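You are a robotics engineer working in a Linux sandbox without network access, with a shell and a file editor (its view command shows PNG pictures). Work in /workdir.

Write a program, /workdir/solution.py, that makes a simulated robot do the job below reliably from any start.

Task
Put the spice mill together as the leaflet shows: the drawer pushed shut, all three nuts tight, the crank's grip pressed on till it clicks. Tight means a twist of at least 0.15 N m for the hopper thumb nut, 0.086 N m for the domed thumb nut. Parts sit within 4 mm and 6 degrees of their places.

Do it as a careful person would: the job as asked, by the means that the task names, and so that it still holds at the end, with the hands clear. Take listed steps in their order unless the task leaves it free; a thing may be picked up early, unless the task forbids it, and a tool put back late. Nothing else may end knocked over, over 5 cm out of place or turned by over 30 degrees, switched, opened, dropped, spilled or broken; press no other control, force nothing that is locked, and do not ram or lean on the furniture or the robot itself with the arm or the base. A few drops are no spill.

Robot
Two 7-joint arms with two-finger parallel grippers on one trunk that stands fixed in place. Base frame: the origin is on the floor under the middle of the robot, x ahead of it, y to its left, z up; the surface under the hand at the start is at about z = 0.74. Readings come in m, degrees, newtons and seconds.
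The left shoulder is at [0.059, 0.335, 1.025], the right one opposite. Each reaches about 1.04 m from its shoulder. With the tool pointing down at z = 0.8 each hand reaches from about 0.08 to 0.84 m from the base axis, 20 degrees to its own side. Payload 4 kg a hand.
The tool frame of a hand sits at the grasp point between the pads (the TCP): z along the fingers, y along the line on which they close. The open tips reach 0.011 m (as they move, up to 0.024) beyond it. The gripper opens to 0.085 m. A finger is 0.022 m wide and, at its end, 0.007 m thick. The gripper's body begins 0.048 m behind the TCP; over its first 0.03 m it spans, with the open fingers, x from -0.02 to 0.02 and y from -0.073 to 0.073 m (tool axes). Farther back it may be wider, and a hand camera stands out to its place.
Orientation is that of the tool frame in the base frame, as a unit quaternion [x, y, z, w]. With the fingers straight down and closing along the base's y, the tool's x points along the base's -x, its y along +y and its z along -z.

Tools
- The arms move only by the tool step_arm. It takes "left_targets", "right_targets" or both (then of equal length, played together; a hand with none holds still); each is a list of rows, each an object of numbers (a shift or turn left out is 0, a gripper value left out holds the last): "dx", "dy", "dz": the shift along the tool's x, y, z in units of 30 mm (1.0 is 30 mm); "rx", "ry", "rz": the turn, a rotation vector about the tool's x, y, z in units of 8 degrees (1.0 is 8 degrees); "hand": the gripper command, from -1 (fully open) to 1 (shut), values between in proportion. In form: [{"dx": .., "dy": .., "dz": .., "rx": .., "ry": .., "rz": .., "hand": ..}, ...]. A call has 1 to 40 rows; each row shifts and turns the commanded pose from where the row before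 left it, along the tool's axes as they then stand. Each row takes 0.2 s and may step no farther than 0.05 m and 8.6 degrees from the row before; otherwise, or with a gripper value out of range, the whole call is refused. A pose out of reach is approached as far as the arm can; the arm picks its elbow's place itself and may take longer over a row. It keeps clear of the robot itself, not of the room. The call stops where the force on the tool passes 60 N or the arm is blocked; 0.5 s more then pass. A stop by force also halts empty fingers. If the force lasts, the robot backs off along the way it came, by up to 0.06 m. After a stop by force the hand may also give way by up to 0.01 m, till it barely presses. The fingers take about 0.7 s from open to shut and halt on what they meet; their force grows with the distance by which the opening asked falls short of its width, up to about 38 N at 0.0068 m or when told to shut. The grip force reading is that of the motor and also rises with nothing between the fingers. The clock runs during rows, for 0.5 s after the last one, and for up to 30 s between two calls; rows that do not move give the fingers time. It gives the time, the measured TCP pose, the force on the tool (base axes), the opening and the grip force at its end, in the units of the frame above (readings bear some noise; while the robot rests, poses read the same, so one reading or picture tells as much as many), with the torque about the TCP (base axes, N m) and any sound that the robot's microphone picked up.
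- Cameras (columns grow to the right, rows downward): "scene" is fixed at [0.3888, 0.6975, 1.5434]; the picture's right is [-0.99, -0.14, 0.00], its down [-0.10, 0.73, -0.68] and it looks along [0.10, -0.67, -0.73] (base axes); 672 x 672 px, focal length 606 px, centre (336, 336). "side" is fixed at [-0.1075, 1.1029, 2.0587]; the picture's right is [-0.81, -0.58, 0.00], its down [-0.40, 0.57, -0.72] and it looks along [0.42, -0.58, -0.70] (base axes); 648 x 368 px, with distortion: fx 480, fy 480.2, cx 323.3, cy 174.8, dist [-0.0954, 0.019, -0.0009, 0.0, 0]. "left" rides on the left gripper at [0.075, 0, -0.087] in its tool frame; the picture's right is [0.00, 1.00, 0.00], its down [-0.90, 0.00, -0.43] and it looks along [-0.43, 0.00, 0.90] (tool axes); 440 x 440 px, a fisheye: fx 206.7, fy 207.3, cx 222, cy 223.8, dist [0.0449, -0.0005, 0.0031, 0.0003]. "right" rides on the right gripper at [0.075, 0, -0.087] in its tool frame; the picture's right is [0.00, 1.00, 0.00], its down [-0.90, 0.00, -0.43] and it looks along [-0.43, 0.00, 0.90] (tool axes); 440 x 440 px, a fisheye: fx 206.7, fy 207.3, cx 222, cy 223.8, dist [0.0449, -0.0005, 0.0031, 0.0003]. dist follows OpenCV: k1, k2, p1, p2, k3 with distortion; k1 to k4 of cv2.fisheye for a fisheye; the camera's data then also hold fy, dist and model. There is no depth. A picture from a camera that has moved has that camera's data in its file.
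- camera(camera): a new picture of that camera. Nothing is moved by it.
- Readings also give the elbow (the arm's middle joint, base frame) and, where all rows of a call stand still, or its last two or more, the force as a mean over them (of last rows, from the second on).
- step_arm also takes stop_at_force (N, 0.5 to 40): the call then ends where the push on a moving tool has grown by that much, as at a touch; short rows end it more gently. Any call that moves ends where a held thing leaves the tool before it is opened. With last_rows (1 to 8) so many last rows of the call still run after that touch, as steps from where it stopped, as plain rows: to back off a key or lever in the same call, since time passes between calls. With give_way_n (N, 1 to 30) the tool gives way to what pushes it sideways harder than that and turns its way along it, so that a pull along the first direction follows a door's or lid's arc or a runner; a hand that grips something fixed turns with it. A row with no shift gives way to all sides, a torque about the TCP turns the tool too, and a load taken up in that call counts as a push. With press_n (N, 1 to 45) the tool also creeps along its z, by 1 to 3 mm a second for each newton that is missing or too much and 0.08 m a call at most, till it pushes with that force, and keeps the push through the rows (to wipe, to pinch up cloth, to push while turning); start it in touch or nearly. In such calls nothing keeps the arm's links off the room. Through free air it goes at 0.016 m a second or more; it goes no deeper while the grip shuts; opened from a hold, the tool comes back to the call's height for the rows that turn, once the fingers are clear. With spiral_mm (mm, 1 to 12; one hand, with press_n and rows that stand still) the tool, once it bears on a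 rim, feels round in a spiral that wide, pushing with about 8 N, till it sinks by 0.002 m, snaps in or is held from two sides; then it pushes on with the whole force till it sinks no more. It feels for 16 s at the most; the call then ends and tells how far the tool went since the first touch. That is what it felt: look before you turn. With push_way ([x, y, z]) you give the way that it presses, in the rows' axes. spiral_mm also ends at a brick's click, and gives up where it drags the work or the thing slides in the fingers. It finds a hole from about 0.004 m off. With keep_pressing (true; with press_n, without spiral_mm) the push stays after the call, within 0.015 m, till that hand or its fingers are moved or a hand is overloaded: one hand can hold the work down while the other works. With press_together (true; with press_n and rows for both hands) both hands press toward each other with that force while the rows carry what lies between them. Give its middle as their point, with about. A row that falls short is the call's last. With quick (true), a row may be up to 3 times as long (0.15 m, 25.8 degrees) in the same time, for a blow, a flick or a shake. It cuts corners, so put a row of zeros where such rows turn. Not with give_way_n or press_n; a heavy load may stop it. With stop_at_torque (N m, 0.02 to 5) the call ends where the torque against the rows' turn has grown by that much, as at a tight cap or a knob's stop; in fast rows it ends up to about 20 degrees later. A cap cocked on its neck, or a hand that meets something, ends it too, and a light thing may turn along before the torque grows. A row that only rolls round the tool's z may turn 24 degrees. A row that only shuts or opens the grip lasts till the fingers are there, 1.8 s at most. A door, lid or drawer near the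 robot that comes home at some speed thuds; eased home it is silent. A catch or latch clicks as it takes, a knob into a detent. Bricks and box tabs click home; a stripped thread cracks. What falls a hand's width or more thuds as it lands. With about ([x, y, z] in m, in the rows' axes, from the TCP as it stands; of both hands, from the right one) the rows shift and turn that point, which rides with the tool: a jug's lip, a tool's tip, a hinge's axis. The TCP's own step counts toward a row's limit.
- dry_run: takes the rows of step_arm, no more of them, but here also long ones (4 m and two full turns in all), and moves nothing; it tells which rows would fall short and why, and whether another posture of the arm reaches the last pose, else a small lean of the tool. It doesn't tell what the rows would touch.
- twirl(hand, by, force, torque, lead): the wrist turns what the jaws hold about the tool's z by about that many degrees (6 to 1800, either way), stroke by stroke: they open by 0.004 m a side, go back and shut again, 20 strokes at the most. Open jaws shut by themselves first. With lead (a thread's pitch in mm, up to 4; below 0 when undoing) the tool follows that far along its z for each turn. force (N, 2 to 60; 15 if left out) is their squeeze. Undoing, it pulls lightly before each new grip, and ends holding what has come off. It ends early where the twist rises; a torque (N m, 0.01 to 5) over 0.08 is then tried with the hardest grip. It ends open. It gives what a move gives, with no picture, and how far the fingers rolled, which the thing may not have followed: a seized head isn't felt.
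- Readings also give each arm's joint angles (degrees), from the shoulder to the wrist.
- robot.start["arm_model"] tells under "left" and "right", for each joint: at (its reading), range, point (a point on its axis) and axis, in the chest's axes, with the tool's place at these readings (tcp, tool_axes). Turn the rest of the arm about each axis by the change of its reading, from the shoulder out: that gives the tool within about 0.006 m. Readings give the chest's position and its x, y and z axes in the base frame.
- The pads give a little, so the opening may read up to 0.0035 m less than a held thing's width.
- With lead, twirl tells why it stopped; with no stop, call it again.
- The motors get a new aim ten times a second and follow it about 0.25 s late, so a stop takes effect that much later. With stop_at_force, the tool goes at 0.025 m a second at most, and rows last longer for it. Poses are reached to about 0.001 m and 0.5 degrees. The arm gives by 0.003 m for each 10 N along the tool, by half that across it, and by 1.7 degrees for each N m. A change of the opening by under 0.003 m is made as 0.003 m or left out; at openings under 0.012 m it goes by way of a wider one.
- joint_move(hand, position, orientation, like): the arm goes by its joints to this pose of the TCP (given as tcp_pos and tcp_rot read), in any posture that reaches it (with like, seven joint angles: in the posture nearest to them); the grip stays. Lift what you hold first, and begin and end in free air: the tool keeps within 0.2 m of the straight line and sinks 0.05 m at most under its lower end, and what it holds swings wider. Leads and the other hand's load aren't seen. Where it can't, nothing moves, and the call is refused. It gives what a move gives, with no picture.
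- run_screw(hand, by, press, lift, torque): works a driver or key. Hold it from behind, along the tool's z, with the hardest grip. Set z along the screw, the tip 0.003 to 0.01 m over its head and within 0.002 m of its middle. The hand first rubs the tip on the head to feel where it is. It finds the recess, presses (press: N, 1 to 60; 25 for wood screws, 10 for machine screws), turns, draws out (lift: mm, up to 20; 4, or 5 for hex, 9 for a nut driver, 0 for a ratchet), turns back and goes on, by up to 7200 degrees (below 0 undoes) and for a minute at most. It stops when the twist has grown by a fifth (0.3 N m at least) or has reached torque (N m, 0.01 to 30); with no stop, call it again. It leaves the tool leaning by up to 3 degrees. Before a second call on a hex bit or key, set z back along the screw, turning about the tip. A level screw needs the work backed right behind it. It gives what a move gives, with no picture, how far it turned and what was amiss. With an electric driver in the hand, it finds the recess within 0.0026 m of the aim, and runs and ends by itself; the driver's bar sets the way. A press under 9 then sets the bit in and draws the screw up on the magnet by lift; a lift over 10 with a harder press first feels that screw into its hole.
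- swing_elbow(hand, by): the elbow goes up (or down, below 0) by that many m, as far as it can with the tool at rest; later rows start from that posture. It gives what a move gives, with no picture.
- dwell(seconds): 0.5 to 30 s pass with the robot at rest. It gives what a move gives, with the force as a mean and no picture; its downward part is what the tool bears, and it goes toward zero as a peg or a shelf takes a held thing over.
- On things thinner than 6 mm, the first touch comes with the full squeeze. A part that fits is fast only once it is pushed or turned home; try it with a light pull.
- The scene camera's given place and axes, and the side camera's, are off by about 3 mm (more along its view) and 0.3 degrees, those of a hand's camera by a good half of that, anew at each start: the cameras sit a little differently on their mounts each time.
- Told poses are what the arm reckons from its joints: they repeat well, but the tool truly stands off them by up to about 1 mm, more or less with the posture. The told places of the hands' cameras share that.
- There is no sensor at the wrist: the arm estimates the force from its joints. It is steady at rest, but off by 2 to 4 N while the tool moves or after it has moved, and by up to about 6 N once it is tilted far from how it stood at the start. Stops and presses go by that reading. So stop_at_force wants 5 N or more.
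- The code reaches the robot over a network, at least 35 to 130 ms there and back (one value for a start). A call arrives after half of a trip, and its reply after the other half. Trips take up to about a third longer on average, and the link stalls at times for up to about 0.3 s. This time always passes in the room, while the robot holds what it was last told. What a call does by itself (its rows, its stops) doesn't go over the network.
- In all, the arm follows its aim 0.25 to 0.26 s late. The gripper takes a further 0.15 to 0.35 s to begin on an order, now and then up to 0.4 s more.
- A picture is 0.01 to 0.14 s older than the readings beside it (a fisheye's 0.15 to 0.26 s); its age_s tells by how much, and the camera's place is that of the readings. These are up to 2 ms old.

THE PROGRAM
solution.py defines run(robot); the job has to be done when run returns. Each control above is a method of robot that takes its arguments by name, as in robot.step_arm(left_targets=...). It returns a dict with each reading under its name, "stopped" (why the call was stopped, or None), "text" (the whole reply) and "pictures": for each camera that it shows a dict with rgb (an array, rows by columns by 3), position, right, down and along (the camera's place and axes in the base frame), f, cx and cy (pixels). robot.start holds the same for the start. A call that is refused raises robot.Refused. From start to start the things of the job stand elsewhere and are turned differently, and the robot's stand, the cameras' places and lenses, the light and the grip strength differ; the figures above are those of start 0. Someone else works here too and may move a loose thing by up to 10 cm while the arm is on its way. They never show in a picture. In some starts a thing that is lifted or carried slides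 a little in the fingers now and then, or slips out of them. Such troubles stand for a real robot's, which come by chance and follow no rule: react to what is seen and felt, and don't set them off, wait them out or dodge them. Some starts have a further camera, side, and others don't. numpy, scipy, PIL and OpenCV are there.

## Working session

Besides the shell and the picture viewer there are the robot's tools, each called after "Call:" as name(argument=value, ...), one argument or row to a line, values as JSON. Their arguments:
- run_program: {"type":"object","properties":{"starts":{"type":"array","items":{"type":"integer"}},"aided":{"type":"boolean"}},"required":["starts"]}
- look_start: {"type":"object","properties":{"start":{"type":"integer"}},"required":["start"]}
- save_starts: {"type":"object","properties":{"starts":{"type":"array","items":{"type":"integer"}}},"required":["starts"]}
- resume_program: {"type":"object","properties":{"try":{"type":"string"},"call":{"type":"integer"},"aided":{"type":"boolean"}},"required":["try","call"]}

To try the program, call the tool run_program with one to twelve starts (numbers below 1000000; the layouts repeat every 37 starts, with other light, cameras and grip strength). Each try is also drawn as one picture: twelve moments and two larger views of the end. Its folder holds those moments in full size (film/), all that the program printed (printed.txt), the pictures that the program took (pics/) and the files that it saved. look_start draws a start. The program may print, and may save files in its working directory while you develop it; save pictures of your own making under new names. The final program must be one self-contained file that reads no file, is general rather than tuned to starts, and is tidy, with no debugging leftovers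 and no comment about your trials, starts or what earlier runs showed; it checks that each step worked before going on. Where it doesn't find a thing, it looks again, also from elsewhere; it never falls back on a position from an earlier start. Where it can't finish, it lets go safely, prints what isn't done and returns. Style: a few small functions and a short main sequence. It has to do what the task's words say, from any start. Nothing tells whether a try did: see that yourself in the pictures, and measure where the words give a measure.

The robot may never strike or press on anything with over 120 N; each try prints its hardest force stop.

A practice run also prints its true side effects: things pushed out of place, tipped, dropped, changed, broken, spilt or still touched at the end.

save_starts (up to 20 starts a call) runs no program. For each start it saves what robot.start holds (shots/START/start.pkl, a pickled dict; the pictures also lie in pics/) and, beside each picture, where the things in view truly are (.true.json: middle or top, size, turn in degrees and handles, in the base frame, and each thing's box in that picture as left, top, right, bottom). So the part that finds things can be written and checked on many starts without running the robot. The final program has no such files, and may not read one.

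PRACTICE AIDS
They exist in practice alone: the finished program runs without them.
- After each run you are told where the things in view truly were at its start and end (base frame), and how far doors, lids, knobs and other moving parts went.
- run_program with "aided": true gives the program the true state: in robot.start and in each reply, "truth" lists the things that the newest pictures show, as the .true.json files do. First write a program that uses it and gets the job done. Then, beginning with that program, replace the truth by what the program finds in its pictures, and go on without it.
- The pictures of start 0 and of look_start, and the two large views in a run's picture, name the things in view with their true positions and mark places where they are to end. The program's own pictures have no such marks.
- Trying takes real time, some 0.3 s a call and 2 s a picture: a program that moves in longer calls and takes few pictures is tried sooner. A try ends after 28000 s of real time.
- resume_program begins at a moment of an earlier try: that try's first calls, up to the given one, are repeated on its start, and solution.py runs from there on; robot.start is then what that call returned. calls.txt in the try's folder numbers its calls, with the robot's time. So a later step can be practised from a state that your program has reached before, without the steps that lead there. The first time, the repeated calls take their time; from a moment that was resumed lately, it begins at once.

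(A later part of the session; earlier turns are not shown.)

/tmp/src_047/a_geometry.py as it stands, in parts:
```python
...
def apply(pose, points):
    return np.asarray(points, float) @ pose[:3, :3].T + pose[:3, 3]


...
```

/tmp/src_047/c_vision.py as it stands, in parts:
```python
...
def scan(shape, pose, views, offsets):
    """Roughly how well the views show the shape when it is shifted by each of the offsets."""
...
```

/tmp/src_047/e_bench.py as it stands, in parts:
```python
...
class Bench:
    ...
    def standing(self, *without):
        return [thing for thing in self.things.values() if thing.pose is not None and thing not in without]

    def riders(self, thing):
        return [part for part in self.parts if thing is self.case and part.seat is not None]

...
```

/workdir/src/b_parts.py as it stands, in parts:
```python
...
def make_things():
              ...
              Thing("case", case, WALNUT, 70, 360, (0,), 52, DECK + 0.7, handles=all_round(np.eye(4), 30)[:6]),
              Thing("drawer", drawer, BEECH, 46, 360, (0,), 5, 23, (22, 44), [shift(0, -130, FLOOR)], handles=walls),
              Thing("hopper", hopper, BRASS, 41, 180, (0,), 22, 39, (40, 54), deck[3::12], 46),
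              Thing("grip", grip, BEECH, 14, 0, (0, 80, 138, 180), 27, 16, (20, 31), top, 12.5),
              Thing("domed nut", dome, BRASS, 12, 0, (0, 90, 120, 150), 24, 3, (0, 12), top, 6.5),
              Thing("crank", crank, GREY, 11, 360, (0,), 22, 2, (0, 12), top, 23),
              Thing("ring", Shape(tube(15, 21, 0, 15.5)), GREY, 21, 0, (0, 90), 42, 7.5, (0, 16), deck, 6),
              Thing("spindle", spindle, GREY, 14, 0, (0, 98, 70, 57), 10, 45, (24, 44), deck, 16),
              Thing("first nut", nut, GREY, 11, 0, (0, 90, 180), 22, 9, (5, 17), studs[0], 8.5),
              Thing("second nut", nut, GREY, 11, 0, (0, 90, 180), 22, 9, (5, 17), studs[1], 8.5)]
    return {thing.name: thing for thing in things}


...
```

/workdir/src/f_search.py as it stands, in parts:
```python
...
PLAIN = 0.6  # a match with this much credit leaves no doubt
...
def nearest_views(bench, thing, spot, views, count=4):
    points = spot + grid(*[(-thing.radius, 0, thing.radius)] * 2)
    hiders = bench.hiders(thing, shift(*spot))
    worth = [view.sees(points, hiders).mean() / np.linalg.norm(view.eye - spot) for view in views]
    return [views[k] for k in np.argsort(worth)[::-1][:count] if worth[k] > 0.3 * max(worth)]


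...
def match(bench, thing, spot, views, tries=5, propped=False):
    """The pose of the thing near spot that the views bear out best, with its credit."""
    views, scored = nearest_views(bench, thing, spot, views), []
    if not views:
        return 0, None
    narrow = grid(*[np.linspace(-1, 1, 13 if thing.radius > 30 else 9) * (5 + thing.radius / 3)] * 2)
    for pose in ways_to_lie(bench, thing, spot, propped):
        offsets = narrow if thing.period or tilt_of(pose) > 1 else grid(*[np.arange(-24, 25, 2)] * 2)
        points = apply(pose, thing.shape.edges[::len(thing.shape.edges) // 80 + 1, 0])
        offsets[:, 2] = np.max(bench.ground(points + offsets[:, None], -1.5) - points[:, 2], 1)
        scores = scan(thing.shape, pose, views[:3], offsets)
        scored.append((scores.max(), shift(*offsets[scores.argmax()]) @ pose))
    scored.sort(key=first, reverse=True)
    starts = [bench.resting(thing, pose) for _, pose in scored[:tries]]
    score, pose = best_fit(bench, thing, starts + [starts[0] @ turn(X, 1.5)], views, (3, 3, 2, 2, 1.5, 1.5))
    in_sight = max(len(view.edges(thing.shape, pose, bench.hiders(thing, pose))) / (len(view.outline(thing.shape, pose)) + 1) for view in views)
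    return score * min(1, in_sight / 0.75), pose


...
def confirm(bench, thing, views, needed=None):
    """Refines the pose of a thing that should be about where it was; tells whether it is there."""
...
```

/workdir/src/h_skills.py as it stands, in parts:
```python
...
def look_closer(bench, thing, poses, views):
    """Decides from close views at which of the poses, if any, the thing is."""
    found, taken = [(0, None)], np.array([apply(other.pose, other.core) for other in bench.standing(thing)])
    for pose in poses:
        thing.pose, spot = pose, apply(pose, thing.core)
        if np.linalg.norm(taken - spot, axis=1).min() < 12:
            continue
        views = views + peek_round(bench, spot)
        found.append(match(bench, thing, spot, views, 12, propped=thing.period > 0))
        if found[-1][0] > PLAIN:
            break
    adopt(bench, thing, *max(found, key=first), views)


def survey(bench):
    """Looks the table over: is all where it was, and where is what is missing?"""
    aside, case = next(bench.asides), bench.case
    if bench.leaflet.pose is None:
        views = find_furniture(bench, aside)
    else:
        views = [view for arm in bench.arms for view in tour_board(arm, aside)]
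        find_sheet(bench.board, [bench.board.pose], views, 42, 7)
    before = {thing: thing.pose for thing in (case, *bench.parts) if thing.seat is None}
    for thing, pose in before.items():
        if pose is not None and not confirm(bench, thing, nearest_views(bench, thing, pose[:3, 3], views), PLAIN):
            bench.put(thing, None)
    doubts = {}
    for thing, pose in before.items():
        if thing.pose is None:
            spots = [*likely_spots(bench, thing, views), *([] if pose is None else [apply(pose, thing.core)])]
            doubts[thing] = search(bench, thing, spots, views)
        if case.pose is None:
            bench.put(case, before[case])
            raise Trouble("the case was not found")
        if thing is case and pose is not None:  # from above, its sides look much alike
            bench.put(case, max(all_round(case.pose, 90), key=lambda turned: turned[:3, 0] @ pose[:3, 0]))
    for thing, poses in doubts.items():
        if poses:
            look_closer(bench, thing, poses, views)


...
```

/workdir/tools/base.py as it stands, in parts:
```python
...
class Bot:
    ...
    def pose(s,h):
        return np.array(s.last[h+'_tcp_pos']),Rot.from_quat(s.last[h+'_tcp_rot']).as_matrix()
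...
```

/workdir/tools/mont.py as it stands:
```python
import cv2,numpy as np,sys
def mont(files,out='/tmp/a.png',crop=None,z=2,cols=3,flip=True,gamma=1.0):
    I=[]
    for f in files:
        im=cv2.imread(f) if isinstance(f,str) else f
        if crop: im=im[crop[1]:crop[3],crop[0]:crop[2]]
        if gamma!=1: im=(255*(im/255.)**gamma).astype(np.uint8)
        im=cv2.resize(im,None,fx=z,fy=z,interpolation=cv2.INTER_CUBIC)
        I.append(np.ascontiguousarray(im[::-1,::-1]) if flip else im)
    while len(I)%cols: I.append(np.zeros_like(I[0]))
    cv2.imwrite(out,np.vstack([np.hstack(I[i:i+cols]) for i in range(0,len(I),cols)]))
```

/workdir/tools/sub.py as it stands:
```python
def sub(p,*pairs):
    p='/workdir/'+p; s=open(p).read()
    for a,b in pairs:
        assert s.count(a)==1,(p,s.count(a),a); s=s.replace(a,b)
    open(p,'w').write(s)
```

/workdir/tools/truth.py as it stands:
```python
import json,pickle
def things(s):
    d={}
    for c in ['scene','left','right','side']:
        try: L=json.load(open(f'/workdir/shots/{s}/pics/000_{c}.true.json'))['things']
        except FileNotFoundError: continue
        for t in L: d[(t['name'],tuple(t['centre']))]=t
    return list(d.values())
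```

```bash
cd /workdir && grep -h "Trouble" runs/04[0-7]_*/log.txt runs/03[5-9]_*/log.txt 2>/dev/null | sed 's/.*Trouble/Trouble/' | sort | uniq -c | sort -rn | head -40; cat tools/plans.py | head -40; cat /tmp/near.py; cat src/d_arm.py
```

```text
     20 Trouble: the front of the case could not be seen
     20 Trouble: the drawer is not shut
     10 Trouble: there is no way to take hold of the crank
      6 Trouble: it found no way there; nothing moved
      5 Trouble: the case slipped out of the fingers
      4 Trouble: the right hand did not get to its goal: stopped in row 3 (right hand): the force on the tool changed by as much as was asked; the commanded pose now lies on the row's line, as far along as the tool got
      4 Trouble: the right hand did not get to its goal: stopped in row 2 (right hand): the force on the tool changed by as much as was asked; the commanded pose now lies on the row's line, as far along as the tool got
      4 Trouble: the left hand did not get to its goal: None
      4 Trouble: the drawer slipped out of the fingers
      3 Trouble: there is no room for the case
      3 Trouble: the second nut slipped out of the fingers
      3 Trouble: the drawer was not found
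      3 Trouble: the domed nut slipped out of the fingers
      3 Trouble: the case is not where it was
      2 Trouble: the spindle slipped out of the fingers
      2 Trouble: the ring slipped out of the fingers
      2 Trouble: the right hand did not get to its goal: stopped in row 4 (right hand): the force on the tool changed by as much as was asked; the commanded pose now lies on the row's line, as far along as the tool got
      2 Trouble: the left hand did not get to its goal: stopped in row 2 (left hand): the force on the tool changed by as much as was asked; the commanded pose now lies on the row's line, as far along as the tool got
      2 Trouble: the first nut slipped out of the fingers
      2 Trouble: the first nut did not get tight
      2 Trouble: the fingers met something at the crank
      2 Trouble: the fingers did not close on the spindle
      2 Trouble: the domed nut is not where it was
      1 Trouble: the spindle is not where it was
      1 Trouble: the second nut is not where it was
      1 Trouble: the second nut did not get tight
      1 Trouble: the ring is not where it was
      1 Trouble: the right hand did not get to its goal: None
      1 Trouble: the left hand did not get to its goal: stopped in row 3 (left hand): the force on the tool changed by as much as was asked; the commanded pose now lies on the row's line, as far along as the tool got
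      1 Trouble: the left hand did not get to its goal: stopped in row 1 (left hand): the force on the tool changed by as much as was asked; the commanded pose now lies on the row's line, as far along as the tool got
      1 Trouble: the grip is not where it was
      1 Trouble: the fingers did not close on the ring
      1 Trouble: the drawer is not where it was
      1 Trouble: the crank is not where it was
import sys; sys.path.insert(0,'/workdir/tools')
from dev import *
def empty_bench():
    st={'chest position':[0,0,1.025],'stopped':None}
    for h in ('left','right'): st.update({h+'_tcp_pos':[.4,0,1.1],h+'_tcp_rot':[0,1,0,0],h+'_grip_width':.085,h+'_joint angles':[0]*7})
    class R: start=st; Refused=KeyError
    return Bench(R)
def bench_of(n):
    d=pickle.load(open(f'/workdir/layouts/{n}.pkl','rb')); B=empty_bench()
    for k,p in d['poses'].items(): B.things[k].pose=p
    for t in [B.case]+B.parts:
        if tilt_of(t.pose)<(2 if t.period else 6): t.pose=B.resting(t,upright(t.pose))
    return B
def move(B,t0):
    c=time.process_time()
    for t in with_neighbours(B,t0):
        plan=plan_move(B,t)
        if plan: break
    else: raise Trouble('no way '+t0.name)
    a,h,p,g=plan; B.put(t,g)
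    print(f'  move {t.name} {a.name[0]} tilt {tilt_of(p):.0f}->{tilt_of(g):.0f} lean {180-tilt_of(p@h.pose):.0f}/{180-tilt_of(g@h.pose):.0f} w{h.width:.0f} l{h.length:.0f} to {g[:2,3].round()} {time.process_time()-c:.0f}s',flush=True)
def fetch_(B,t):
    for k in range(5):
        plan=tilt_of(t.pose)<2.5 and plan_mounting(B,t,[B.case.pose@s for s in t.seats])
        if plan: t.seat=inv(B.case.pose)@plan[3]; t.pose=plan[3]; return
        move(B,t)
    raise Trouble('loop '+t.name)
class Stop(Exception): pass
def front(B,out):
    def go(self,tool): raise Stop(self.name[0],tool)
    Arm.go=go; view_front.__globals__['take_turn']=lambda *a: None
    try: drawer_out(B)
    except Stop as e: eye=e.args[0],(apply(inv(B.case.pose)@e.args[1],CAMERA_MOUNT[:3,3])-FRONT).round()
    except Trouble: eye='NO VIEW'
    a,h=plan_push(B,out); print('  front',out,*eye,'push',a and (a.name[0],round(180-tilt_of(h))) or 'NO PUSH')
def whole(B):
    T=B.things
    for _ in range(10):
        c=time.process_time(); B.site,bl=plan_site(B)
        if bl: move(B,bl[0])
# nearest views of a true thing: run a b name
import sys; sys.path.insert(0,'/workdir/tools')
from dev import *
from sv import NAMES
def shots(run,a,b,name,k=3,at=None,half=75):
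    out=[]
    for n in vlist(run):
        if a<=n<=b:
            v=vload(run,n)
            cs=[np.array(at,float)] if at is not None else [np.array(t['centre'])*1000 for t in v.d['truth'] or [] if t['name']==NAMES[name]]
            for c in cs:
                if v.sees(c[None])[0]: out.append((np.linalg.norm(v.eye-c),n,v,c))
    out.sort(key=first)
    return [overlay(v,[],half=half*200/d,size=400,centre=v.project(c),label=f'{run[-3:]} {n} {name}') for d,n,v,c in out[:k]]
if __name__=='__main__':
    save(sum([shots(*eval(a)) for a in sys.argv[1:]],[]),cols=4)


# ---------------------------------------------------------------- the arms

CRUISE, UPPER_ARM, FOREARM, WRIST, SWIVEL = 1000.0, 421.0, 314.5, 310.0, -20.0


class Trouble(Exception):
    """A step went wrong, so that it has to be tried afresh."""


def lean_and_yaw(tool):
    """Splits a hand's orientation into its lean from straight down (a rotation vector) and its yaw."""
    swing = unit(np.cross(-Z, tool[:3, 2])) * (180 - tilt_of(tool))
    return np.r_[swing, heading(-(turn(swing, -1) @ tool)[:3, 0])]


def at_height(pose, height):
    return shift(z=height - pose[2, 3]) @ pose


def between(start, goal, pace):
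    """The poses of a straight move from start to goal, pace mm apart."""
    step = np.r_[goal[:3, 3] - start[:3, 3], rotvec(goal @ inv(start))]
    count = int(max(np.linalg.norm(step[:3]) / pace, np.linalg.norm(step[3:]) / min(8.2, pace))) + 1
    return [nudged(start, step * (k + 1) / count, start[:3, 3]) for k in range(count)]


class Arm:
    def __init__(self, robot, name, bench):
        self.robot, self.name, self.bench = robot, name, bench
        self.side = 1 if name == "left" else -1
        self.shoulder = 1000 * np.array(robot.start["chest position"]) + (59, 335 * self.side, 0)
        self.mount, self.cast, self.busy = CAMERA_MOUNT, 0, False
        self.held, self.hold, self.in_hand = None, None, None
        self.home = shift(330, 420 * self.side, 1040) @ turn(Z, 120 * self.side) @ DOWN
        self.read(robot.start)
        self.aim = self.pose

    @property
    def partner(self):
        return self.bench.arms[self is self.bench.arms[0]]

    @property
    def load(self):
        """The pose of what the hand holds."""
        return self.pose @ self.in_hand

    def stretch(self, wrist):
        return np.linalg.norm(wrist - self.shoulder, axis=-1)

    def spans(self, goal):
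        """Whether goal is within the arm's length and away from where the other hand is parked."""
        ends = apply(goal, [0 * Z, -WRIST * Z])
        return 280 < self.stretch(ends[1]) < 730 and np.hypot(*(ends - self.partner.home[:3, 3]).T[:2]).min() > 220

    def drawn_in(self, pose):
        """The pose shifted toward the shoulder till the arm reaches it with ease."""
        wrist = apply(pose, -WRIST * Z) - self.shoulder
        excess = np.hypot(*wrist[:2]) - np.sqrt(705 ** 2 - wrist[2] ** 2)
        return shift(*-max(0, excess) * unit(wrist[:2])) @ pose

    def solve(self, goal):
        """Joint angles with the elbow up and the wrist bent down that about reach goal, or None."""
        if not self.spans(goal):
            return None
        wrist = apply(goal, -WRIST * Z) - self.shoulder
        elbow = np.degrees(np.arccos((wrist @ wrist - UPPER_ARM ** 2 - FOREARM ** 2) / (2 * UPPER_ARM * FOREARM)))
        forearm = turn(Z, SWIVEL * self.side) @ turn(Y, elbow)
        x, y, z = UPPER_ARM * Z + FOREARM * forearm[:3, 2]
        out = np.sqrt(max(0, wrist[:2] @ wrist[:2] - y ** 2))
        yaw, pitch = heading(wrist) - heading((out, y)), heading((wrist[2], out)) - heading((z, x))
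        hand = inv(turn(Z, yaw) @ turn(Y, pitch) @ forearm) @ goal @ turn(Z, 180)
        twist, bend, roll = Rotation.from_matrix(hand[:3, :3]).as_euler("ZYZ", degrees=True)
        joints = np.array([-self.side * yaw, pitch, SWIVEL, elbow, self.side * twist, bend, self.side * roll])
        return joints if abs(twist) < 120 and 15 < bend < 112 and abs(roll) < 160 else None

    def read(self, reply):
        self.reply, self.stopped = reply, reply["stopped"]
        self.pose = shift(*1000 * np.array(reply[self.name + "_tcp_pos"]))
        self.pose[:3, :3] = Rotation.from_quat(reply[self.name + "_tcp_rot"]).as_matrix()
        self.opening, self.joints = 1000 * reply[self.name + "_grip_width"], reply[self.name + "_joint angles"]
        self.bench.sounds += str(reply.get("heard", ""))

    def rows(self, poses):
        steps = [inv(a) @ b for a, b in zip([self.aim, *poses], poses)]
        rows = [dict(zip(("dx", "dy", "dz", "rx", "ry", "rz"), np.r_[s[:3, 3] / 30, rotvec(s) / 8].tolist())) for s in steps]
        return {self.name + "_targets": rows}

    def follow(self, poses, **options):
        """Moves through the poses; tells whether the hand got to the last one without a stop."""
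        for batch in (poses[k:k + 40] for k in range(0, len(poses), 40)):
            self.read(self.robot.step_arm(**self.rows(batch), **options))
            yielded = self.stopped or "press_n" in options or "out of reach" in self.reply["text"]
            self.aim = self.pose if yielded else batch[-1]
            self.check_load()
            if self.stopped:
                return False
        return True

    def line(self, goal, pace=25, **options):
        return self.follow(between(self.aim, goal, pace), **options)

    def rise(self, height, pace=25, **options):
        return self.line(shift(z=height) @ self.aim, pace, **options)

    def roll(self, step, count):
        """Turns the hand about its own axis."""
        self.follow([self.aim @ turn(Z, step * (k + 1)) for k in range(count)])

    def settle(self, goal, like=None):
        """Goes to goal by the joints, which is more exact than a straight move."""
        self.read(self.robot.joint_move(hand=self.name, position=(goal[:3, 3] / 1000).tolist(),
                                        orientation=Rotation.from_matrix(goal[:3, :3]).as_quat().tolist(),
                                        like=list(map(float, self.joints if like is None else like))))
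        self.aim = self.pose if self.stopped else goal
        self.check_load()
        if self.stopped:
            raise Trouble(f"the {self.name} hand was stopped: {self.stopped}")

    def set_fingers(self, opening):
        self.read(self.robot.step_arm(**{self.name + "_targets": [{"hand": float(np.clip(1 - 2 * opening / FULL_OPENING, -1, 1))}]}))

    def twirl(self, angle, torque):
        """Screws on what is between the fingers; tells how far they rolled and whether the twist rose to torque."""
        self.read(self.robot.twirl(hand=self.name, by=angle, lead=1.0, force=15, torque=torque))
        self.aim = self.pose
        if self.stopped and "twist" not in self.stopped:
            raise Trouble(f"the turning ended early: {self.stopped}")
        return self.reply.get("fingers rolled", 0), "torque asked" in (self.stopped or "")

    def check_load(self):
        if self.held and (self.opening < max(1.5, self.hold.width - 8) or re.search("left the|slipped out", self.stopped or "")):
            lost, self.held = self.held, None
            self.bench.put(lost, None)
            raise Trouble(f"the {lost.name} slipped out of the fingers")
        if self.held:
            self.bench.put(self.held, self.load)

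    def release(self):
        self.held = None
        self.set_fingers(self.hold.width + 10)

    def withdraw(self, distance=40):
        self.line(self.aim @ shift(z=-distance), 10)

    def park(self):
        """Takes the hand out of the way, and the arm back to an easy posture."""
        if self.aim is not self.home:
            self.go(self.home, 30)
            self.settle(self.home, self.solve(self.home))

    def look(self):
        time.sleep(0.4)  # a picture is older than its readings, so the hand has to be at rest for a moment
        picture, tool = self.robot.camera(camera=self.name)["pictures"][self.name], np.eye(4)
        tool[:3, :3] = Rotation.from_matrix(np.stack([picture[k] for k in ("right", "down", "along")], 1)).as_matrix()
        tool = tool @ inv(CAMERA_MOUNT)
        tool[:3, 3] = self.pose[:3, 3]
        view = View(picture, tool @ self.mount, tool, self.opening)
        view.tint -= self.cast
        return view

    def calibrate(self, views):
        """Learns how the camera sits on its mount from where the open pads show in the views."""
        unmasked = [copy.copy(view) for view in views]
        for view in unmasked:
            view.place(self.mount)
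            view.free = np.ones_like(view.free)
        pads = [fit(OPEN_PADS, shift(*start), unmasked, [5, 5, 5, 0.01, 0.01, 0.01])
                for start in itertools.product((-3, 0, 3), (-2, 0, 2), (-4, 0, 4))]
        self.mount = inv(max(pads, key=lambda pose: support(OPEN_PADS, pose, unmasked)[0])) @ self.mount
        for view in views:
            view.place(view.tool @ self.mount)

    def clearance(self, tool):
        return self.bench.clearance(tool, self.opening, self.held, self.in_hand)

    def sole(self, tool):
        """The height of the lowest point of the load, or of the empty hand."""
        points = apply(self.in_hand, self.held.shape.skin) if self.held else box_corners(hand_boxes(self.opening))
        return apply(tool, points)[..., 2].min()

    def route(self, goal, margin, winding=0, bow=0):
        """Poses from here to goal in a bow, raised wherever the hand or its load comes near something, and on a long way
        over all loose parts. The case is heavy and offers little hold, so it stays low."""
        start, end = lean_and_yaw(self.aim), lean_and_yaw(goal)
        end[3] = start[3] + winding + wrap(end[3] - start[3] - winding)
        way, swing = goal[:3, 3] - self.aim[:3, 3], end - start
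        count = int(max(np.linalg.norm([*way, np.pi * bow]) / 22, (np.linalg.norm(swing[:3]) + abs(swing[3])) / 8)) + 1
        high = np.hypot(*way[:2]) > 50 and self.held is not self.bench.case
        poses, heights, floor = [], [], high * self.bench.skyline(self.held)
        for share in np.linspace(0, 1, count + 1):
            angles, along = start + share * swing, share * way + bow * np.sin(np.pi * share) * unit(np.cross(Z, way))
            poses.append(shift(*self.aim[:3, 3] + along) @ turn(angles[:3], 1) @ turn(Z, angles[3]) @ DOWN)
            lifts = np.arange(max(0, floor - self.sole(poses[-1])), 300, 8)
            clear = (lift for lift in lifts if self.clearance(shift(z=lift) @ poses[-1]) >= margin)
            heights.append(poses[-1][2, 3] + (next(clear, 300) if 0 < share < 1 else 0))
        heights = np.minimum(np.maximum.accumulate(heights), np.maximum.accumulate(heights[::-1])[::-1])
        path = [self.aim]
        for pose, height in zip(poses[1:], heights[1:]):
            pose, climb = at_height(pose, height), height - path[-1][2, 3]
            if abs(climb) > abs(way[2]) / count + 1:
                corner = at_height(path[-1], height) if climb > 0 else at_height(pose, path[-1][2, 3])
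                path += between(path[-1], corner, 25)
            path += between(path[-1], pose, 25)
        return path[1:]

    def hazard(self, path):
        """How long the load is in the air; worse where it is over other things or near the board's edge."""
        loads = [self.bench.resting(self.held, pose @ self.in_hand) for pose in path]
        crowded = sum(self.bench.room(self.held, shift(z=z) @ load) < 20 for load in loads for z in (0, 50))
        off_board = sum(self.bench.ground(load[:3, 3], -25) < BOARD_TOP for load in loads)
        return len(path) + 3 * crowded + 3 * off_board + 100 * sum(self.solve(pose) is None for pose in path)

    def in_reach(self, path):
        sparse = path[::-1][::len(path) // 40 + 1][::-1]
        return "fall short" not in self.robot.dry_run(**self.rows(sparse))["text"]

    def go(self, goal, margin=20):
        """Takes the hand to goal, clear of everything; by the joints, high up, if the posture has to change."""
        joints = self.solve(goal)
        if joints is None:
            raise Trouble(f"the {self.name} hand does not reach where it is needed")
        route = functools.partial(self.route, goal, margin, self.side * (self.joints[6] - joints[6]))
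        path = min(map(route, (0, 45, -45, 90, -90, 140, -140)), key=self.hazard) if self.held else route()
        if self.joints[5] < 0 or abs(self.joints[2] - joints[2]) > 45 or not self.in_reach(path):
            height = max(CRUISE, *(pose[2, 3] for pose in path))
            self.follow(self.route(self.drawn_in(at_height(self.aim, height)), margin))
            self.settle(self.drawn_in(shift(*goal[:2, 3], height) @ turn(Z, lean_and_yaw(goal)[3]) @ DOWN), joints)
            path = self.route(goal, margin)
        floor = self.bench.skyline(self.held) - 8
        low = len(list(itertools.takewhile(lambda pose: self.sole(pose) < floor, path[::-1])))
        if not (self.follow(path[:len(path) - low]) and self.follow(path[len(path) - low:], stop_at_force=10)
                and np.linalg.norm(self.pose[:3, 3] - goal[:3, 3]) < 12):
            self.aim = self.pose
            raise Trouble(f"the {self.name} hand did not get to its goal: {self.stopped}")
        self.settle(goal)
```

```bash
cd /workdir && cp -r src /tmp/src_048 && cat tools/dev.py | head -70; /tmp/L 048_start133 140 330 | cut -c1-170 | head -70
```

```text
import sys,pickle,glob,os,time,json
sys.path.insert(0,'/workdir/tools')
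from mont import mont
from truth import things
DBG=[]
for f in sorted(glob.glob('/workdir/src/?_*.py')): exec(compile(open(f).read(),f,'exec'))
np.set_printoptions(precision=2,suppress=True,linewidth=200)
def rundir(run): return run if run.startswith('/') else sorted(glob.glob(f'/workdir/runs/*{run}'))[-1]
def vload(run,n,mount=None):
    d=pickle.load(open(n if isinstance(n,str) else f'{rundir(run)}/v{n:04d}.pkl','rb')); p=dict(d['pic'],rgb=cv2.imdecode(d['png'],1))
    v=View(p,d['tool']@(d['mount'] if mount is None else mount),d['tool'],d['opening']); v.raw=p['rgb']; v.d=d; return v
def vlist(run): return [int(os.path.basename(f)[1:5]) for f in sorted(glob.glob(rundir(run)+'/v0*.pkl')+glob.glob(rundir(run)+'/v1*.pkl'))]
def overlay(v,items,half=None,size=480,gamma=0.7,centre=None,label=None):
    pts=[v.project(apply(p,v.edges(s,p,[(s2,p2) for s2,p2 in items if p2 is not p])[:,0])) for s,p in items]
    a=np.vstack(pts+[np.zeros((0,2))]); c=((a.min(0)+a.max(0))/2 if len(a) else np.array([220,220])) if centre is None else np.array(centre)
    half=half or ((a.max(0)-a.min(0)).max()/2+6 if len(a) else 220); z=size/2/half
    M=np.array([[-z,0,size/2+z*c[0]],[0,-z,size/2+z*c[1]]])
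    im=cv2.warpAffine((255*(v.raw[:,:,::-1]/255.)**gamma).astype(np.uint8),M,(size,size),flags=cv2.INTER_CUBIC)
    for u in a@M[:,:2].T+M[:,2]: cv2.circle(im,(int(round(u[0]*8)),int(round(u[1]*8))),7,(0,0,255),-1,cv2.LINE_AA,3)
    if label is not None: cv2.putText(im,str(label),(4,16),0,0.5,(0,255,255),1)
    return im
def save(I,cols=3,out='/tmp/a.png'): mont(I,out=out,z=1,cols=cols,flip=False)
def rect(v,T,ur,vr,z=5,grid=10,gamma=0.6):
    a=np.arange(ur[0],ur[1],1/z); b=np.arange(vr[1],vr[0],-1/z)
    uv=v.project(apply(T,np.stack(np.broadcast_arrays(a[None],b[:,None],0),-1))).astype(np.float32)
    im=cv2.remap(v.raw[:,:,::-1].copy(),uv[...,0],uv[...,1],cv2.INTER_CUBIC)
    im=(255*(im/255.)**gamma).astype(np.uint8); g=im.copy()
    for x in np.arange(np.ceil(ur[0]/grid),ur[1]/grid):
        i=int(round((x*grid-ur[0])*z)); cv2.line(g,(i,0),(i,len(b)),(255,255,0),1); cv2.putText(im,str(int(x*grid)),(i-8,10),0,0.35,(0,0,255),1)
    for x in np.arange(np.ceil(vr[0]/grid),vr[1]/grid):
        i=int(round((vr[1]-x*grid)*z)); cv2.line(g,(0,i),(len(a),i),(255,255,0),1); cv2.putText(im,str(int(x*grid)),(0,i+3),0,0.35,(0,0,255),1)
    return cv2.addWeighted(im,0.85,g,0.15,0)
def facing(v,p):
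    d=v.eye-p; return shift(*p)@turn(Z,heading(d)+90)@turn(X,90)
def P(pose):
    return 'None' if pose is None else f'{pose[:3,3]} yaw {heading(pose[:3,0]):.1f} tilt {tilt_of(pose):.1f}' + (f' to {heading(pose[:3,2]):.0f}' if tilt_of(pose) > 0.3 else '')
def tpose(v,name,T=make_things()):
    N={'case':'mill case','drawer':'mill drawer','ring':'grinding ring','spindle':'mill spindle','hopper':'hopper','crank':'mill crank','first nut':'hopper thumb nut','second nut':'hopper thumb nut','domed nut':'domed thumb nut','grip':'crank grip'}
    m=[x for x in v.d['truth'] if x['name']==N[name]]; b=v.d['poses'][name]
    if not m: return None
    x=min(m,key=lambda x:0 if b is None else np.linalg.norm(np.array(x['centre'])*1000-b[:3,3]))
    return shift(*np.array(x['centre'])*1000)@turn(Z,x['yaw'])@shift(*-T[name].shape.middle)
def logged(run,pat): return re.findall(r'\[(\d+) \d+s\] '+pat,open(rundir(run)+'/log.txt').read())
[141 286s] confirm drawer 0.57 moved [-0.8  0.9 -0. ] 0.0 err [-0.5  0.2  0.1] tilt 0 dyaw -0.4 
[143 288s] confirm drawer 0.53 moved [ 0.1  0.3 -0. ] 0.0 err [-0.4  0.5  0.1] tilt 0 dyaw -0.4 
[147 293s] in hand drawer [0.3 0.1 0. ] [ 0. -0.  0.] support 0.43 285 w 4.8 err [-0.3  0.8  0.1] tilt 0 dyaw 0.6
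[149 295s] in hand drawer [-0.1  0.   1.9] [ 0.  -0.1  0. ] support 0.62 283 w 4.8 err [-0.   0.4 -1.7] tilt 0 dyaw 0.6
[151 301s] DROP drawer 9 of 20 sole 811 mill 198 [468.5 159.6 811.4]
[151 301s] TROUBLE the drawer slipped (test) ['insert_drawer', 'go', 'follow']
[195 353s] confirm case 0.68 moved [-0.8 -0.1 -0. ] 0.0 err [-1.2 -1.6  0.4] tilt 0 dyaw -0.7 
[195 353s] confirm hopper 0.71 moved [ 0.3 -0.2 -0. ] 0.0 err [-1.6 -0.1  0.3] tilt 0 dyaw -0.1 
[195 353s] confirm grip 0.85 moved [-0.  -1.6 -0.5] 2.0 err [-2.3 -1.1 -0. ] tilt 78 yaw -42.0 
[195 353s] confirm domed nut 0.85 moved [-1.6 -0.   0. ] 0.0 err [-2.1 -0.5  0.7] tilt 0 yaw -165.0 
[195 353s] confirm crank 0.81 moved [-0.1 -0.   0. ] 0.2 err [-1.4 -0.6 -0.2] tilt 0 dyaw 0.1 
[195 353s] confirm ring 0.68 moved [-0.1  0.1  0.3] 0.6 err [ 0.9 -0.8 -0. ] tilt 32 yaw 51.0 
[195 353s] confirm spindle 0.61 moved [-1.6 -0.  -0.4] 2.1 err [-2.2 -0.8 -1.1] tilt 69 yaw 104.0 
[195 353s] confirm first nut 0.04 moved [0. 0. 0.] 0.0 err [-1.3 -2.1  0.7] tilt 0 yaw -142.0 FAILED
[195 353s] confirm second nut 0.04 moved [0. 0. 0.] 0.0 err [-0.5 -1.1 -1.3] tilt 16 yaw -6.0 FAILED
[195 353s] search drawer None 0.32  [array([418.9, 152. , 752. ]), array([ 233.6, -498.2,  740. ]), array([ 677.4, -504.1,  740. ])]
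[195 353s] search first nut [ 416.9 -221.2  752. ] yaw -0.0 tilt 0.0 0.40 err [ -27.9 -364.    -1.3] tilt 16 yaw -6.0 [array([ 416.9, -221.2,  752. ]), array([273.4,  46.
[195 353s] search second nut [ 416.8 -221.2  752. ] yaw -0.0 tilt 0.0 0.40 err [ -28.1 -364.    -1.3] tilt 16 yaw -6.0 [array([ 416.8, -221.2,  752. ]), array([273.4,  46
[244 482s] closer drawer None 0.25 
[277 543s] closer first nut None 0.18 
[328 617s] closer second nut None 0.36 
[328 617s] plan_site stay [] 5s
[328 617s] TROUBLE the drawer was not found ['insert_drawer', 'fetch']
```

```bash
cd /workdir && cat src/a_geometry.py | sed -n 1,215p
```

```text
"""Assembles the spice mill. Lengths are in mm, angles in degrees, poses are 4 x 4 matrices."""
import contextlib
import copy
import dataclasses
import functools
import itertools
import operator
import re
import time

import cv2
import numpy as np
from scipy import ndimage
from scipy.spatial import cKDTree
from scipy.spatial.transform import Rotation

# ---------------------------------------------------------------- poses

X, Y, Z = np.eye(3)
first = operator.itemgetter(0)


def unit(v):
    return v / (np.linalg.norm(v, axis=-1, keepdims=True) + 1e-12)


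def shift(x=0.0, y=0.0, z=0.0):
    pose = np.eye(4)
    pose[:3, 3] = x, y, z
    return pose


def turn(axis, degrees):
    pose = np.eye(4)
    pose[:3, :3] = Rotation.from_rotvec(np.radians(degrees) * np.asarray(axis, float)).as_matrix()
    return pose


def inv(pose):
    return np.linalg.inv(pose)


def apply(pose, points):
    return np.asarray(points, float) @ pose[:3, :3].T + pose[:3, 3]


def rotvec(pose):
    return np.degrees(Rotation.from_matrix(pose[:3, :3]).as_rotvec())


def tilt_of(pose):
    return np.degrees(np.arccos(np.clip(pose[2, 2], -1, 1)))


def is_level(pose):
    return bool(abs(wrap(tilt_of(pose), 180)) < 1)


def heading(vector):
    return np.degrees(np.arctan2(vector[1], vector[0]))


def wrap(angle, period=360):
    return (angle + period / 2) % period - period / 2


def grid(xs, ys):
    return np.array([(x, y, 0) for x in xs for y in ys], float)


def upright(pose):
    """The pose with its z axis set vertical by the shortest turn."""
    level = turn(unit(np.cross(pose[:3, 2], Z)), tilt_of(pose)) @ pose
    level[:3, 3] = pose[:3, 3]
    return level


# ---------------------------------------------------------------- shapes

class Box:
    bands = ()

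    def __init__(self, x, y, z):
        self.low, self.high = np.array([x, y, z], float).T

    def inside(self, points):
        return np.all((points >= self.low) & (points <= self.high), -1)

    def creases(self, spacing):
        """Points on the edges, each with the normals of the two faces that meet there."""
        middle, half, axes = (self.low + self.high) / 2, (self.high - self.low) / 2, np.eye(3)
        for k, a, b in itertools.product(range(3), (-1, 1), (-1, 1)):
            count = max(1, round(2 * half[k] / spacing))
            along = (np.arange(count)[:, None] + 0.5) / count * 2 - 1
            one, other = a * axes[k - 1], b * axes[k - 2]
            for point in middle + half * (along * axes[k] + one + other):
                yield point, one, other


class Lathe:
    """A turned solid; its profile runs anticlockwise through (radius, height) pairs."""

    def __init__(self, profile, pose=np.eye(4)):
        self.profile, self.pose = np.array(profile, float).reshape(-1, 2), pose
        ends = np.roll(self.profile, -1, 0)
        self.normals = unit(ends - self.profile) @ [[0, -1], [1, 0]]
        self.bands = [band for band in zip(self.profile, ends, self.normals) if band[2][0] > 0.1]
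        r, z = self.profile[:, 0].max(), self.profile[:, 1]
        corners = apply(pose, [[-r, -r, z.min()], [r, r, z.max()]])
        self.low, self.high = corners.min(0), corners.max(0)

    def inside(self, points):
        local = apply(inv(self.pose), points)
        r, z, odd = np.hypot(local[..., 0], local[..., 1]), local[..., 2], False
        for (r0, z0), (r1, z1) in zip(self.profile, np.roll(self.profile, -1, 0)):
            if z0 != z1:
                odd = odd ^ (((z0 > z) != (z1 > z)) & (r < r0 + (z - z0) * (r1 - r0) / (z1 - z0)))
        return odd

    def creases(self, spacing):
        for (r, z), one, other in zip(self.profile, np.roll(self.normals, 1, 0), self.normals):
            count = max(10, round(2 * np.pi * r / spacing)) if r > 0 else 0
            for angle in np.linspace(0, 2 * np.pi, count, endpoint=False):
                plane = np.array([[np.cos(angle), np.sin(angle), 0], Z]) @ self.pose[:3, :3].T
                yield (r, z) @ plane + self.pose[:3, 3], one @ plane, other @ plane

    def contour(self, eye, spacing):
        """Where the view from eye grazes the round faces: points, tangents and normals."""
        e = apply(inv(self.pose), eye)
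        for start, end, normal in self.bands:
            cosine = (start[0] - normal[1] * (e[2] - start[1]) / normal[0]) / (np.hypot(e[0], e[1]) + 1e-9)
            count = max(1, round(np.hypot(*(end - start)) / spacing))
            for side in (-1, 1) if abs(cosine) < 1 else ():
                angle = np.arctan2(e[1], e[0]) + side * np.arccos(cosine)
                plane = np.array([[np.cos(angle), np.sin(angle), 0], Z]) @ self.pose[:3, :3].T
                points = (start + (np.arange(count)[:, None] + 0.5) / count * (end - start)) @ plane
                yield np.stack(np.broadcast_arrays(points + self.pose[:3, 3], unit(end - start) @ plane,
                                                   normal @ plane), 1)


def tube(inner, outer, low, high, pose=np.eye(4)):
    return Lathe([inner, low, outer, low, outer, high, inner, high], pose)


class Shape:
    """A union of boxes and turned solids that tells which of its edges an eye sees."""

    def __init__(self, *solids, spacing=2.0, cell=0.5):
        self.solids, self.spacing, self.cell = solids, spacing, cell
        self.low = np.min([s.low for s in solids], 0) - 1.25 * cell
        self.high = np.max([s.high for s in solids], 0) + 2 * cell
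        self.middle = (self.low + self.high) / 2
        points, one, other = np.array([c for s in solids for c in s.creases(spacing)]).transpose(1, 0, 2)
        outward = unit(one + other)
        flush = self.inside(points + 0.2 * one - 0.1 * other) | self.inside(points + 0.2 * other - 0.1 * one)
        square = np.abs(np.sum(one * other, 1)) < 0.3
        real = ~(flush & square) | self.inside(points + 0.2 * outward)
        self.edges = np.stack([points, unit(np.cross(one, other)), outward], 1)[real]
        self.faces = np.stack([one, other], 1)[real]
        self.cells = np.zeros(np.ceil((self.high - self.low) / cell).astype(int), bool)
        for solid in solids:
            part = tuple(map(slice, *(((np.array([solid.low, solid.high]) - self.low) / cell).astype(int) + [[0], [1]])))
            self.cells[part] |= solid.inside(self.low + cell * (np.moveaxis(np.mgrid[part], 0, -1) + 0.5))
        skin = self.low + cell * (np.argwhere(self.cells & ~ndimage.binary_erosion(self.cells)) + 0.5)
        _, sparse = np.unique(np.floor(skin / (1.5 * spacing)), axis=0, return_index=True)
        self.skin = np.concatenate([skin[sparse], points])

    def inside(self, points):
        return np.any([s.inside(points) for s in self.solids], 0)

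    def hides(self, points, eye):
        """Which points lie behind or in this shape, seen from eye."""
        rays = eye - points
        length = np.linalg.norm(rays, axis=1, keepdims=True)
        rays = rays / length + 1e-9
        bounds = np.stack([self.low - points, self.high - points]) / rays
        near, far = np.maximum(bounds.min(0).max(1), 1.5 * self.cell), np.minimum(bounds.max(0).min(1), length[:, 0])
        hit = near < far
        if hit.any():
            steps = near[hit, None] + (far - near)[hit, None] * np.linspace(0, 1, 48) ** 1.5
            index = (points[hit, None] + steps[..., None] * rays[hit, None] - self.low) / self.cell
            index = np.clip(index.astype(int), 0, np.array(self.cells.shape) - 1)
            hit[hit] = self.cells[index[..., 0], index[..., 1], index[..., 2]].any(1)
        return hit

    def outline(self, eye):
        """The visible edge points with their tangents and outward directions, and which of them bound the shape."""
        facing = np.einsum('nkj,nj->nk', self.faces, unit(eye - self.edges[:, 0])) > 0.03
        sharp = np.sum(self.faces[:, 0] * self.faces[:, 1], 1) < 0.75
        shown = np.where(sharp, facing.any(1), facing.sum(1) == 1)
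        edges = np.concatenate([self.edges[shown]] + [
            line for s in self.solids if s.bands for line in s.contour(eye, self.spacing)])
        lifted = edges[:, 0] + 1.2 * self.cell * edges[:, 2]
        seen = ~self.hides(lifted, eye)
        buried = ~seen & self.inside(lifted)
        if buried.any():
            seen[buried] = ~self.hides(edges[buried, 0] + 3 * self.cell * unit(eye - edges[buried, 0]), eye)
        return edges[seen]

    @functools.cache
    def sketch(self, direction):
        """A sparse outline as seen from afar in a direction."""
        edges = self.outline(self.middle + 300 * unit(np.array(direction)))
        return edges[::len(edges) // 70 + 1]


class Wire:
    """Straight edges that are always in sight, each given by its two ends."""

    def __init__(self, lines, spacing):
        self.edges = np.array([(point, unit(end - start), 0 * end) for start, end in np.array(lines, float)
                               for point in np.linspace(start, end, round(np.linalg.norm(end - start) / spacing) + 1)])

    def outline(self, eye):
        return self.edges
```

```bash
cd /workdir && export OMP_NUM_THREADS=1 && PYTHONPATH=tools python3 - <<'E'
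from sub import sub
sub('src/e_bench.py',('''    def riders(self, thing):''','''    def is_taken(self, points, thing):
        """Which of the points lie at the core of another thing."""
        cores = np.array([apply(other.pose, other.core) for other in self.standing(thing)])
        return np.linalg.norm(points[..., None, :] - cores, axis=-1).min(-1) < 13

    def riders(self, thing):'''))
sub('src/f_search.py',
('''        scores = scan(thing.shape, pose, views[:3], offsets)
        scored''','''        scores = scan(thing.shape, pose, views[:3], offsets) * ~bench.is_taken(spot + offsets, thing)
        scored'''),
('''    return score * min(1, in_sight / 0.75), pose''','''    return score * min(1, in_sight / 0.75 + (thing is bench.case)) * ~bench.is_taken(apply(pose, thing.core), thing), pose'''))
sub('src/h_skills.py',
('''    found, taken = [(0, None)], np.array([apply(other.pose, other.core) for other in bench.standing(thing)])
''','''    found = [(0, None)]
'''),
('''        if np.linalg.norm(taken - spot, axis=1).min() < 12:
''','''        if bench.is_taken(spot, thing):
'''),
('''        if pose is not None and not confirm(bench, thing, nearest_views(bench, thing, pose[:3, 3], views), PLAIN):
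''','''        if pose is not None and not confirm(bench, thing, nearest_views(bench, thing, pose[:3, 3], views), PLAIN * (thing is not case)):
'''))
sub('src/b_parts.py',('(0, 90, 180), 22, 9, (5, 17), studs[0]','(0, 90, 50, 180), 22, 9, (5, 17), studs[0]'),('(0, 90, 180), 22, 9, (5, 17), studs[1]','(0, 90, 50, 180), 22, 9, (5, 17), studs[1]'))
E
/tmp/L 048_start148 1150 1330 | cut -c1-200 | head -30; /tmp/L 048_start129 660 800 | cut -c1-200 | head -20; python3 /tmp/near.py "'048_start133',151,250,'drawer',4" "'048_start148',1153,1260,'second nut',4" "'048_start129',667,760,'first nut',4"
```

```text
[1153 1954s] confirm case 0.58 moved [-0.3 -0.2 -0. ] 0.3 err [-0.  -0.3  0.4] tilt 0 dyaw -0.1 
[1153 1954s] TROUBLE the first nut was not found ['mount', 'fetch']
[1197 2005s] confirm case 0.56 moved [0. 0. 0.] 0.0 err [-0.  -0.3  0.4] tilt 0 dyaw -0.1 FAILED
[1197 2005s] confirm grip 0.80 moved [-0.1  0.4 -0.3] 0.7 err [-0.2 -0.3 -0.2] tilt 78 yaw 76.0 
[1197 2005s] confirm domed nut 0.78 moved [-0.2  0.  -0. ] 0.0 err [ 0.8 -0.2  0.7] tilt 0 yaw -104.0 
[1197 2005s] confirm crank 0.74 moved [ 0.2 -0.2 -0. ] 0.1 err [ 0.6  0.8 -0.2] tilt 0 dyaw -0.2 
[1197 2005s] confirm second nut 0.50 moved [0. 0. 0.] 0.0 err [ 1.9 -0.3  0.7] tilt 0 yaw -137.0 FAILED
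[1197 2005s] search case [534.4 113.  752. ] yaw 145.0 tilt 0.0 0.52 err [-0.1 -0.1  0.4] tilt 0 dyaw -0.0 
[1197 2005s] search first nut [405.4 164.7 752. ] yaw 0.0 tilt 0.0 0.61 err [-0.4 -2.1  0.7] tilt 0 yaw -137.0 [array([405.4, 164.7, 752. ]), array([405.4, 164.7, 752. ])]
[1197 2005s] search second nut [405.5 164.8 752. ] yaw -0.1 tilt 0.0 0.60 err [-0.3 -2.   0.7] tilt 0 yaw -137.0 [array([405.5, 164.8, 752. ]), array([405.5, 164.8, 752. ])]
[1197 2005s] closer first nut None 0.00 
[1227 2082s] closer second nut [407.5 167.6 752. ] yaw 0.0 tilt 0.0 0.51 err [1.7 0.8 0.7] tilt 0 yaw -137.0
[1242 2109s] confirm case 0.51 moved [-0.5  0.2 -0. ] 0.3 err [-0.6  0.1  0.4] tilt 0 dyaw -0.3 
[1242 2109s] TROUBLE the first nut was not found ['mount', 'fetch']
[1286 2159s] confirm case 0.62 moved [ 0.4 -0.4  0. ] 0.5 err [-0.3 -0.2  0.4] tilt 0 dyaw 0.1 
[1286 2159s] confirm grip 0.78 moved [ 0.  -0.2  0.3] 0.8 err [ 0.  -0.4  0.3] tilt 78 yaw 76.0 
[1286 2159s] confirm domed nut 0.83 moved [ 0.4 -0.2  0. ] 0.0 err [ 1.3 -0.3  0.7] tilt 0 yaw -104.0 
[1286 2159s] confirm crank 0.76 moved [ 0.1 -0.1  0. ] 0.3 err [ 0.9  0.6 -0.2] tilt 0 dyaw 0.1 
[1286 2159s] confirm second nut 0.59 moved [0. 0. 0.] 0.0 err [1.7 0.8 0.7] tilt 0 yaw -137.0 FAILED
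[1286 2159s] search first nut [405.8 165.2 752. ] yaw -0.0 tilt 0.0 0.59 err [-0.  -1.7  0.7] tilt 0 yaw -137.0 [array([405.8, 165.2, 752. ])]
[1286 2159s] search second nut [410.3 165.3 754.6] yaw 0.9 tilt 13.4 to 177 0.60 err [ 2.4 -1.4  3.1] tilt 0 yaw -137.0 [array([410.3, 165.3, 754.6]), array([406. , 165.1, 752. ])]
[1286 2159s] closer first nut None 0.00 
[1316 2220s] closer second nut [407.2 167.  752. ] yaw -0.0 tilt 0.0 0.56 err [1.4 0.2 0.7] tilt 0 yaw -137.0
[663 1042s] in hand second nut [-0.4 -0.   0.3] [ 0.  0. -0.] support 0.63 61 w 21.1 err [ 0.7  0.6 -0.1] tilt 90 yaw 173.0
[665 1044s] in hand second nut [ 0. -0.  0.] [0.  0.1 0. ] support 0.70 61 w 21.1 err [0.7 0.7 0.1] tilt 90 yaw 173.0
[667 1053s] DROP second nut 29 of 38 sole 786 mill 202 [ 444.5 -219.8  788.2]
[667 1053s] TROUBLE the second nut slipped (test) ['mount', 'fetch', 'set_aside', 'put_down', 'go', 'follow']
[711 1101s] confirm case 0.67 moved [-0.3 -0.5  0. ] 0.3 err [-0.8  0.5  0.4] tilt 0 dyaw -0.5 
[711 1101s] confirm grip 0.75 moved [ 0.4 -0.2 -0.5] 1.0 err [0.1 1.  0.9] tilt 76 yaw 9.0 
[711 1101s] confirm domed nut 0.88 moved [-0.1  0.1  0. ] 0.0 err [-1.   1.8  0.7] tilt 0 yaw 156.0 
[711 1101s] confirm crank 0.81 moved [-0.2  0.2  0. ] 0.1 err [-0.7  1.3 -0.2] tilt 0 dyaw 0.1 
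[711 1101s] search second nut [ 444.8 -230.7  752. ] yaw -0.1 tilt 0.0 0.47 err [-1.   3.5 -2.3] tilt 50 yaw -17.0 [array([ 444.8, -230.7,  752. ]), array([ 344.9, -240.4,  752. ])]
[742 1161s] closer second nut None 0.36 
[762 1200s] confirm case 0.79 moved [-0.9 -0.8 -0. ] 0.1 err [-1.7 -0.3  0.4] tilt 0 dyaw -0.4 
[762 1200s] TROUBLE the second nut was not found ['mount', 'fetch']
```

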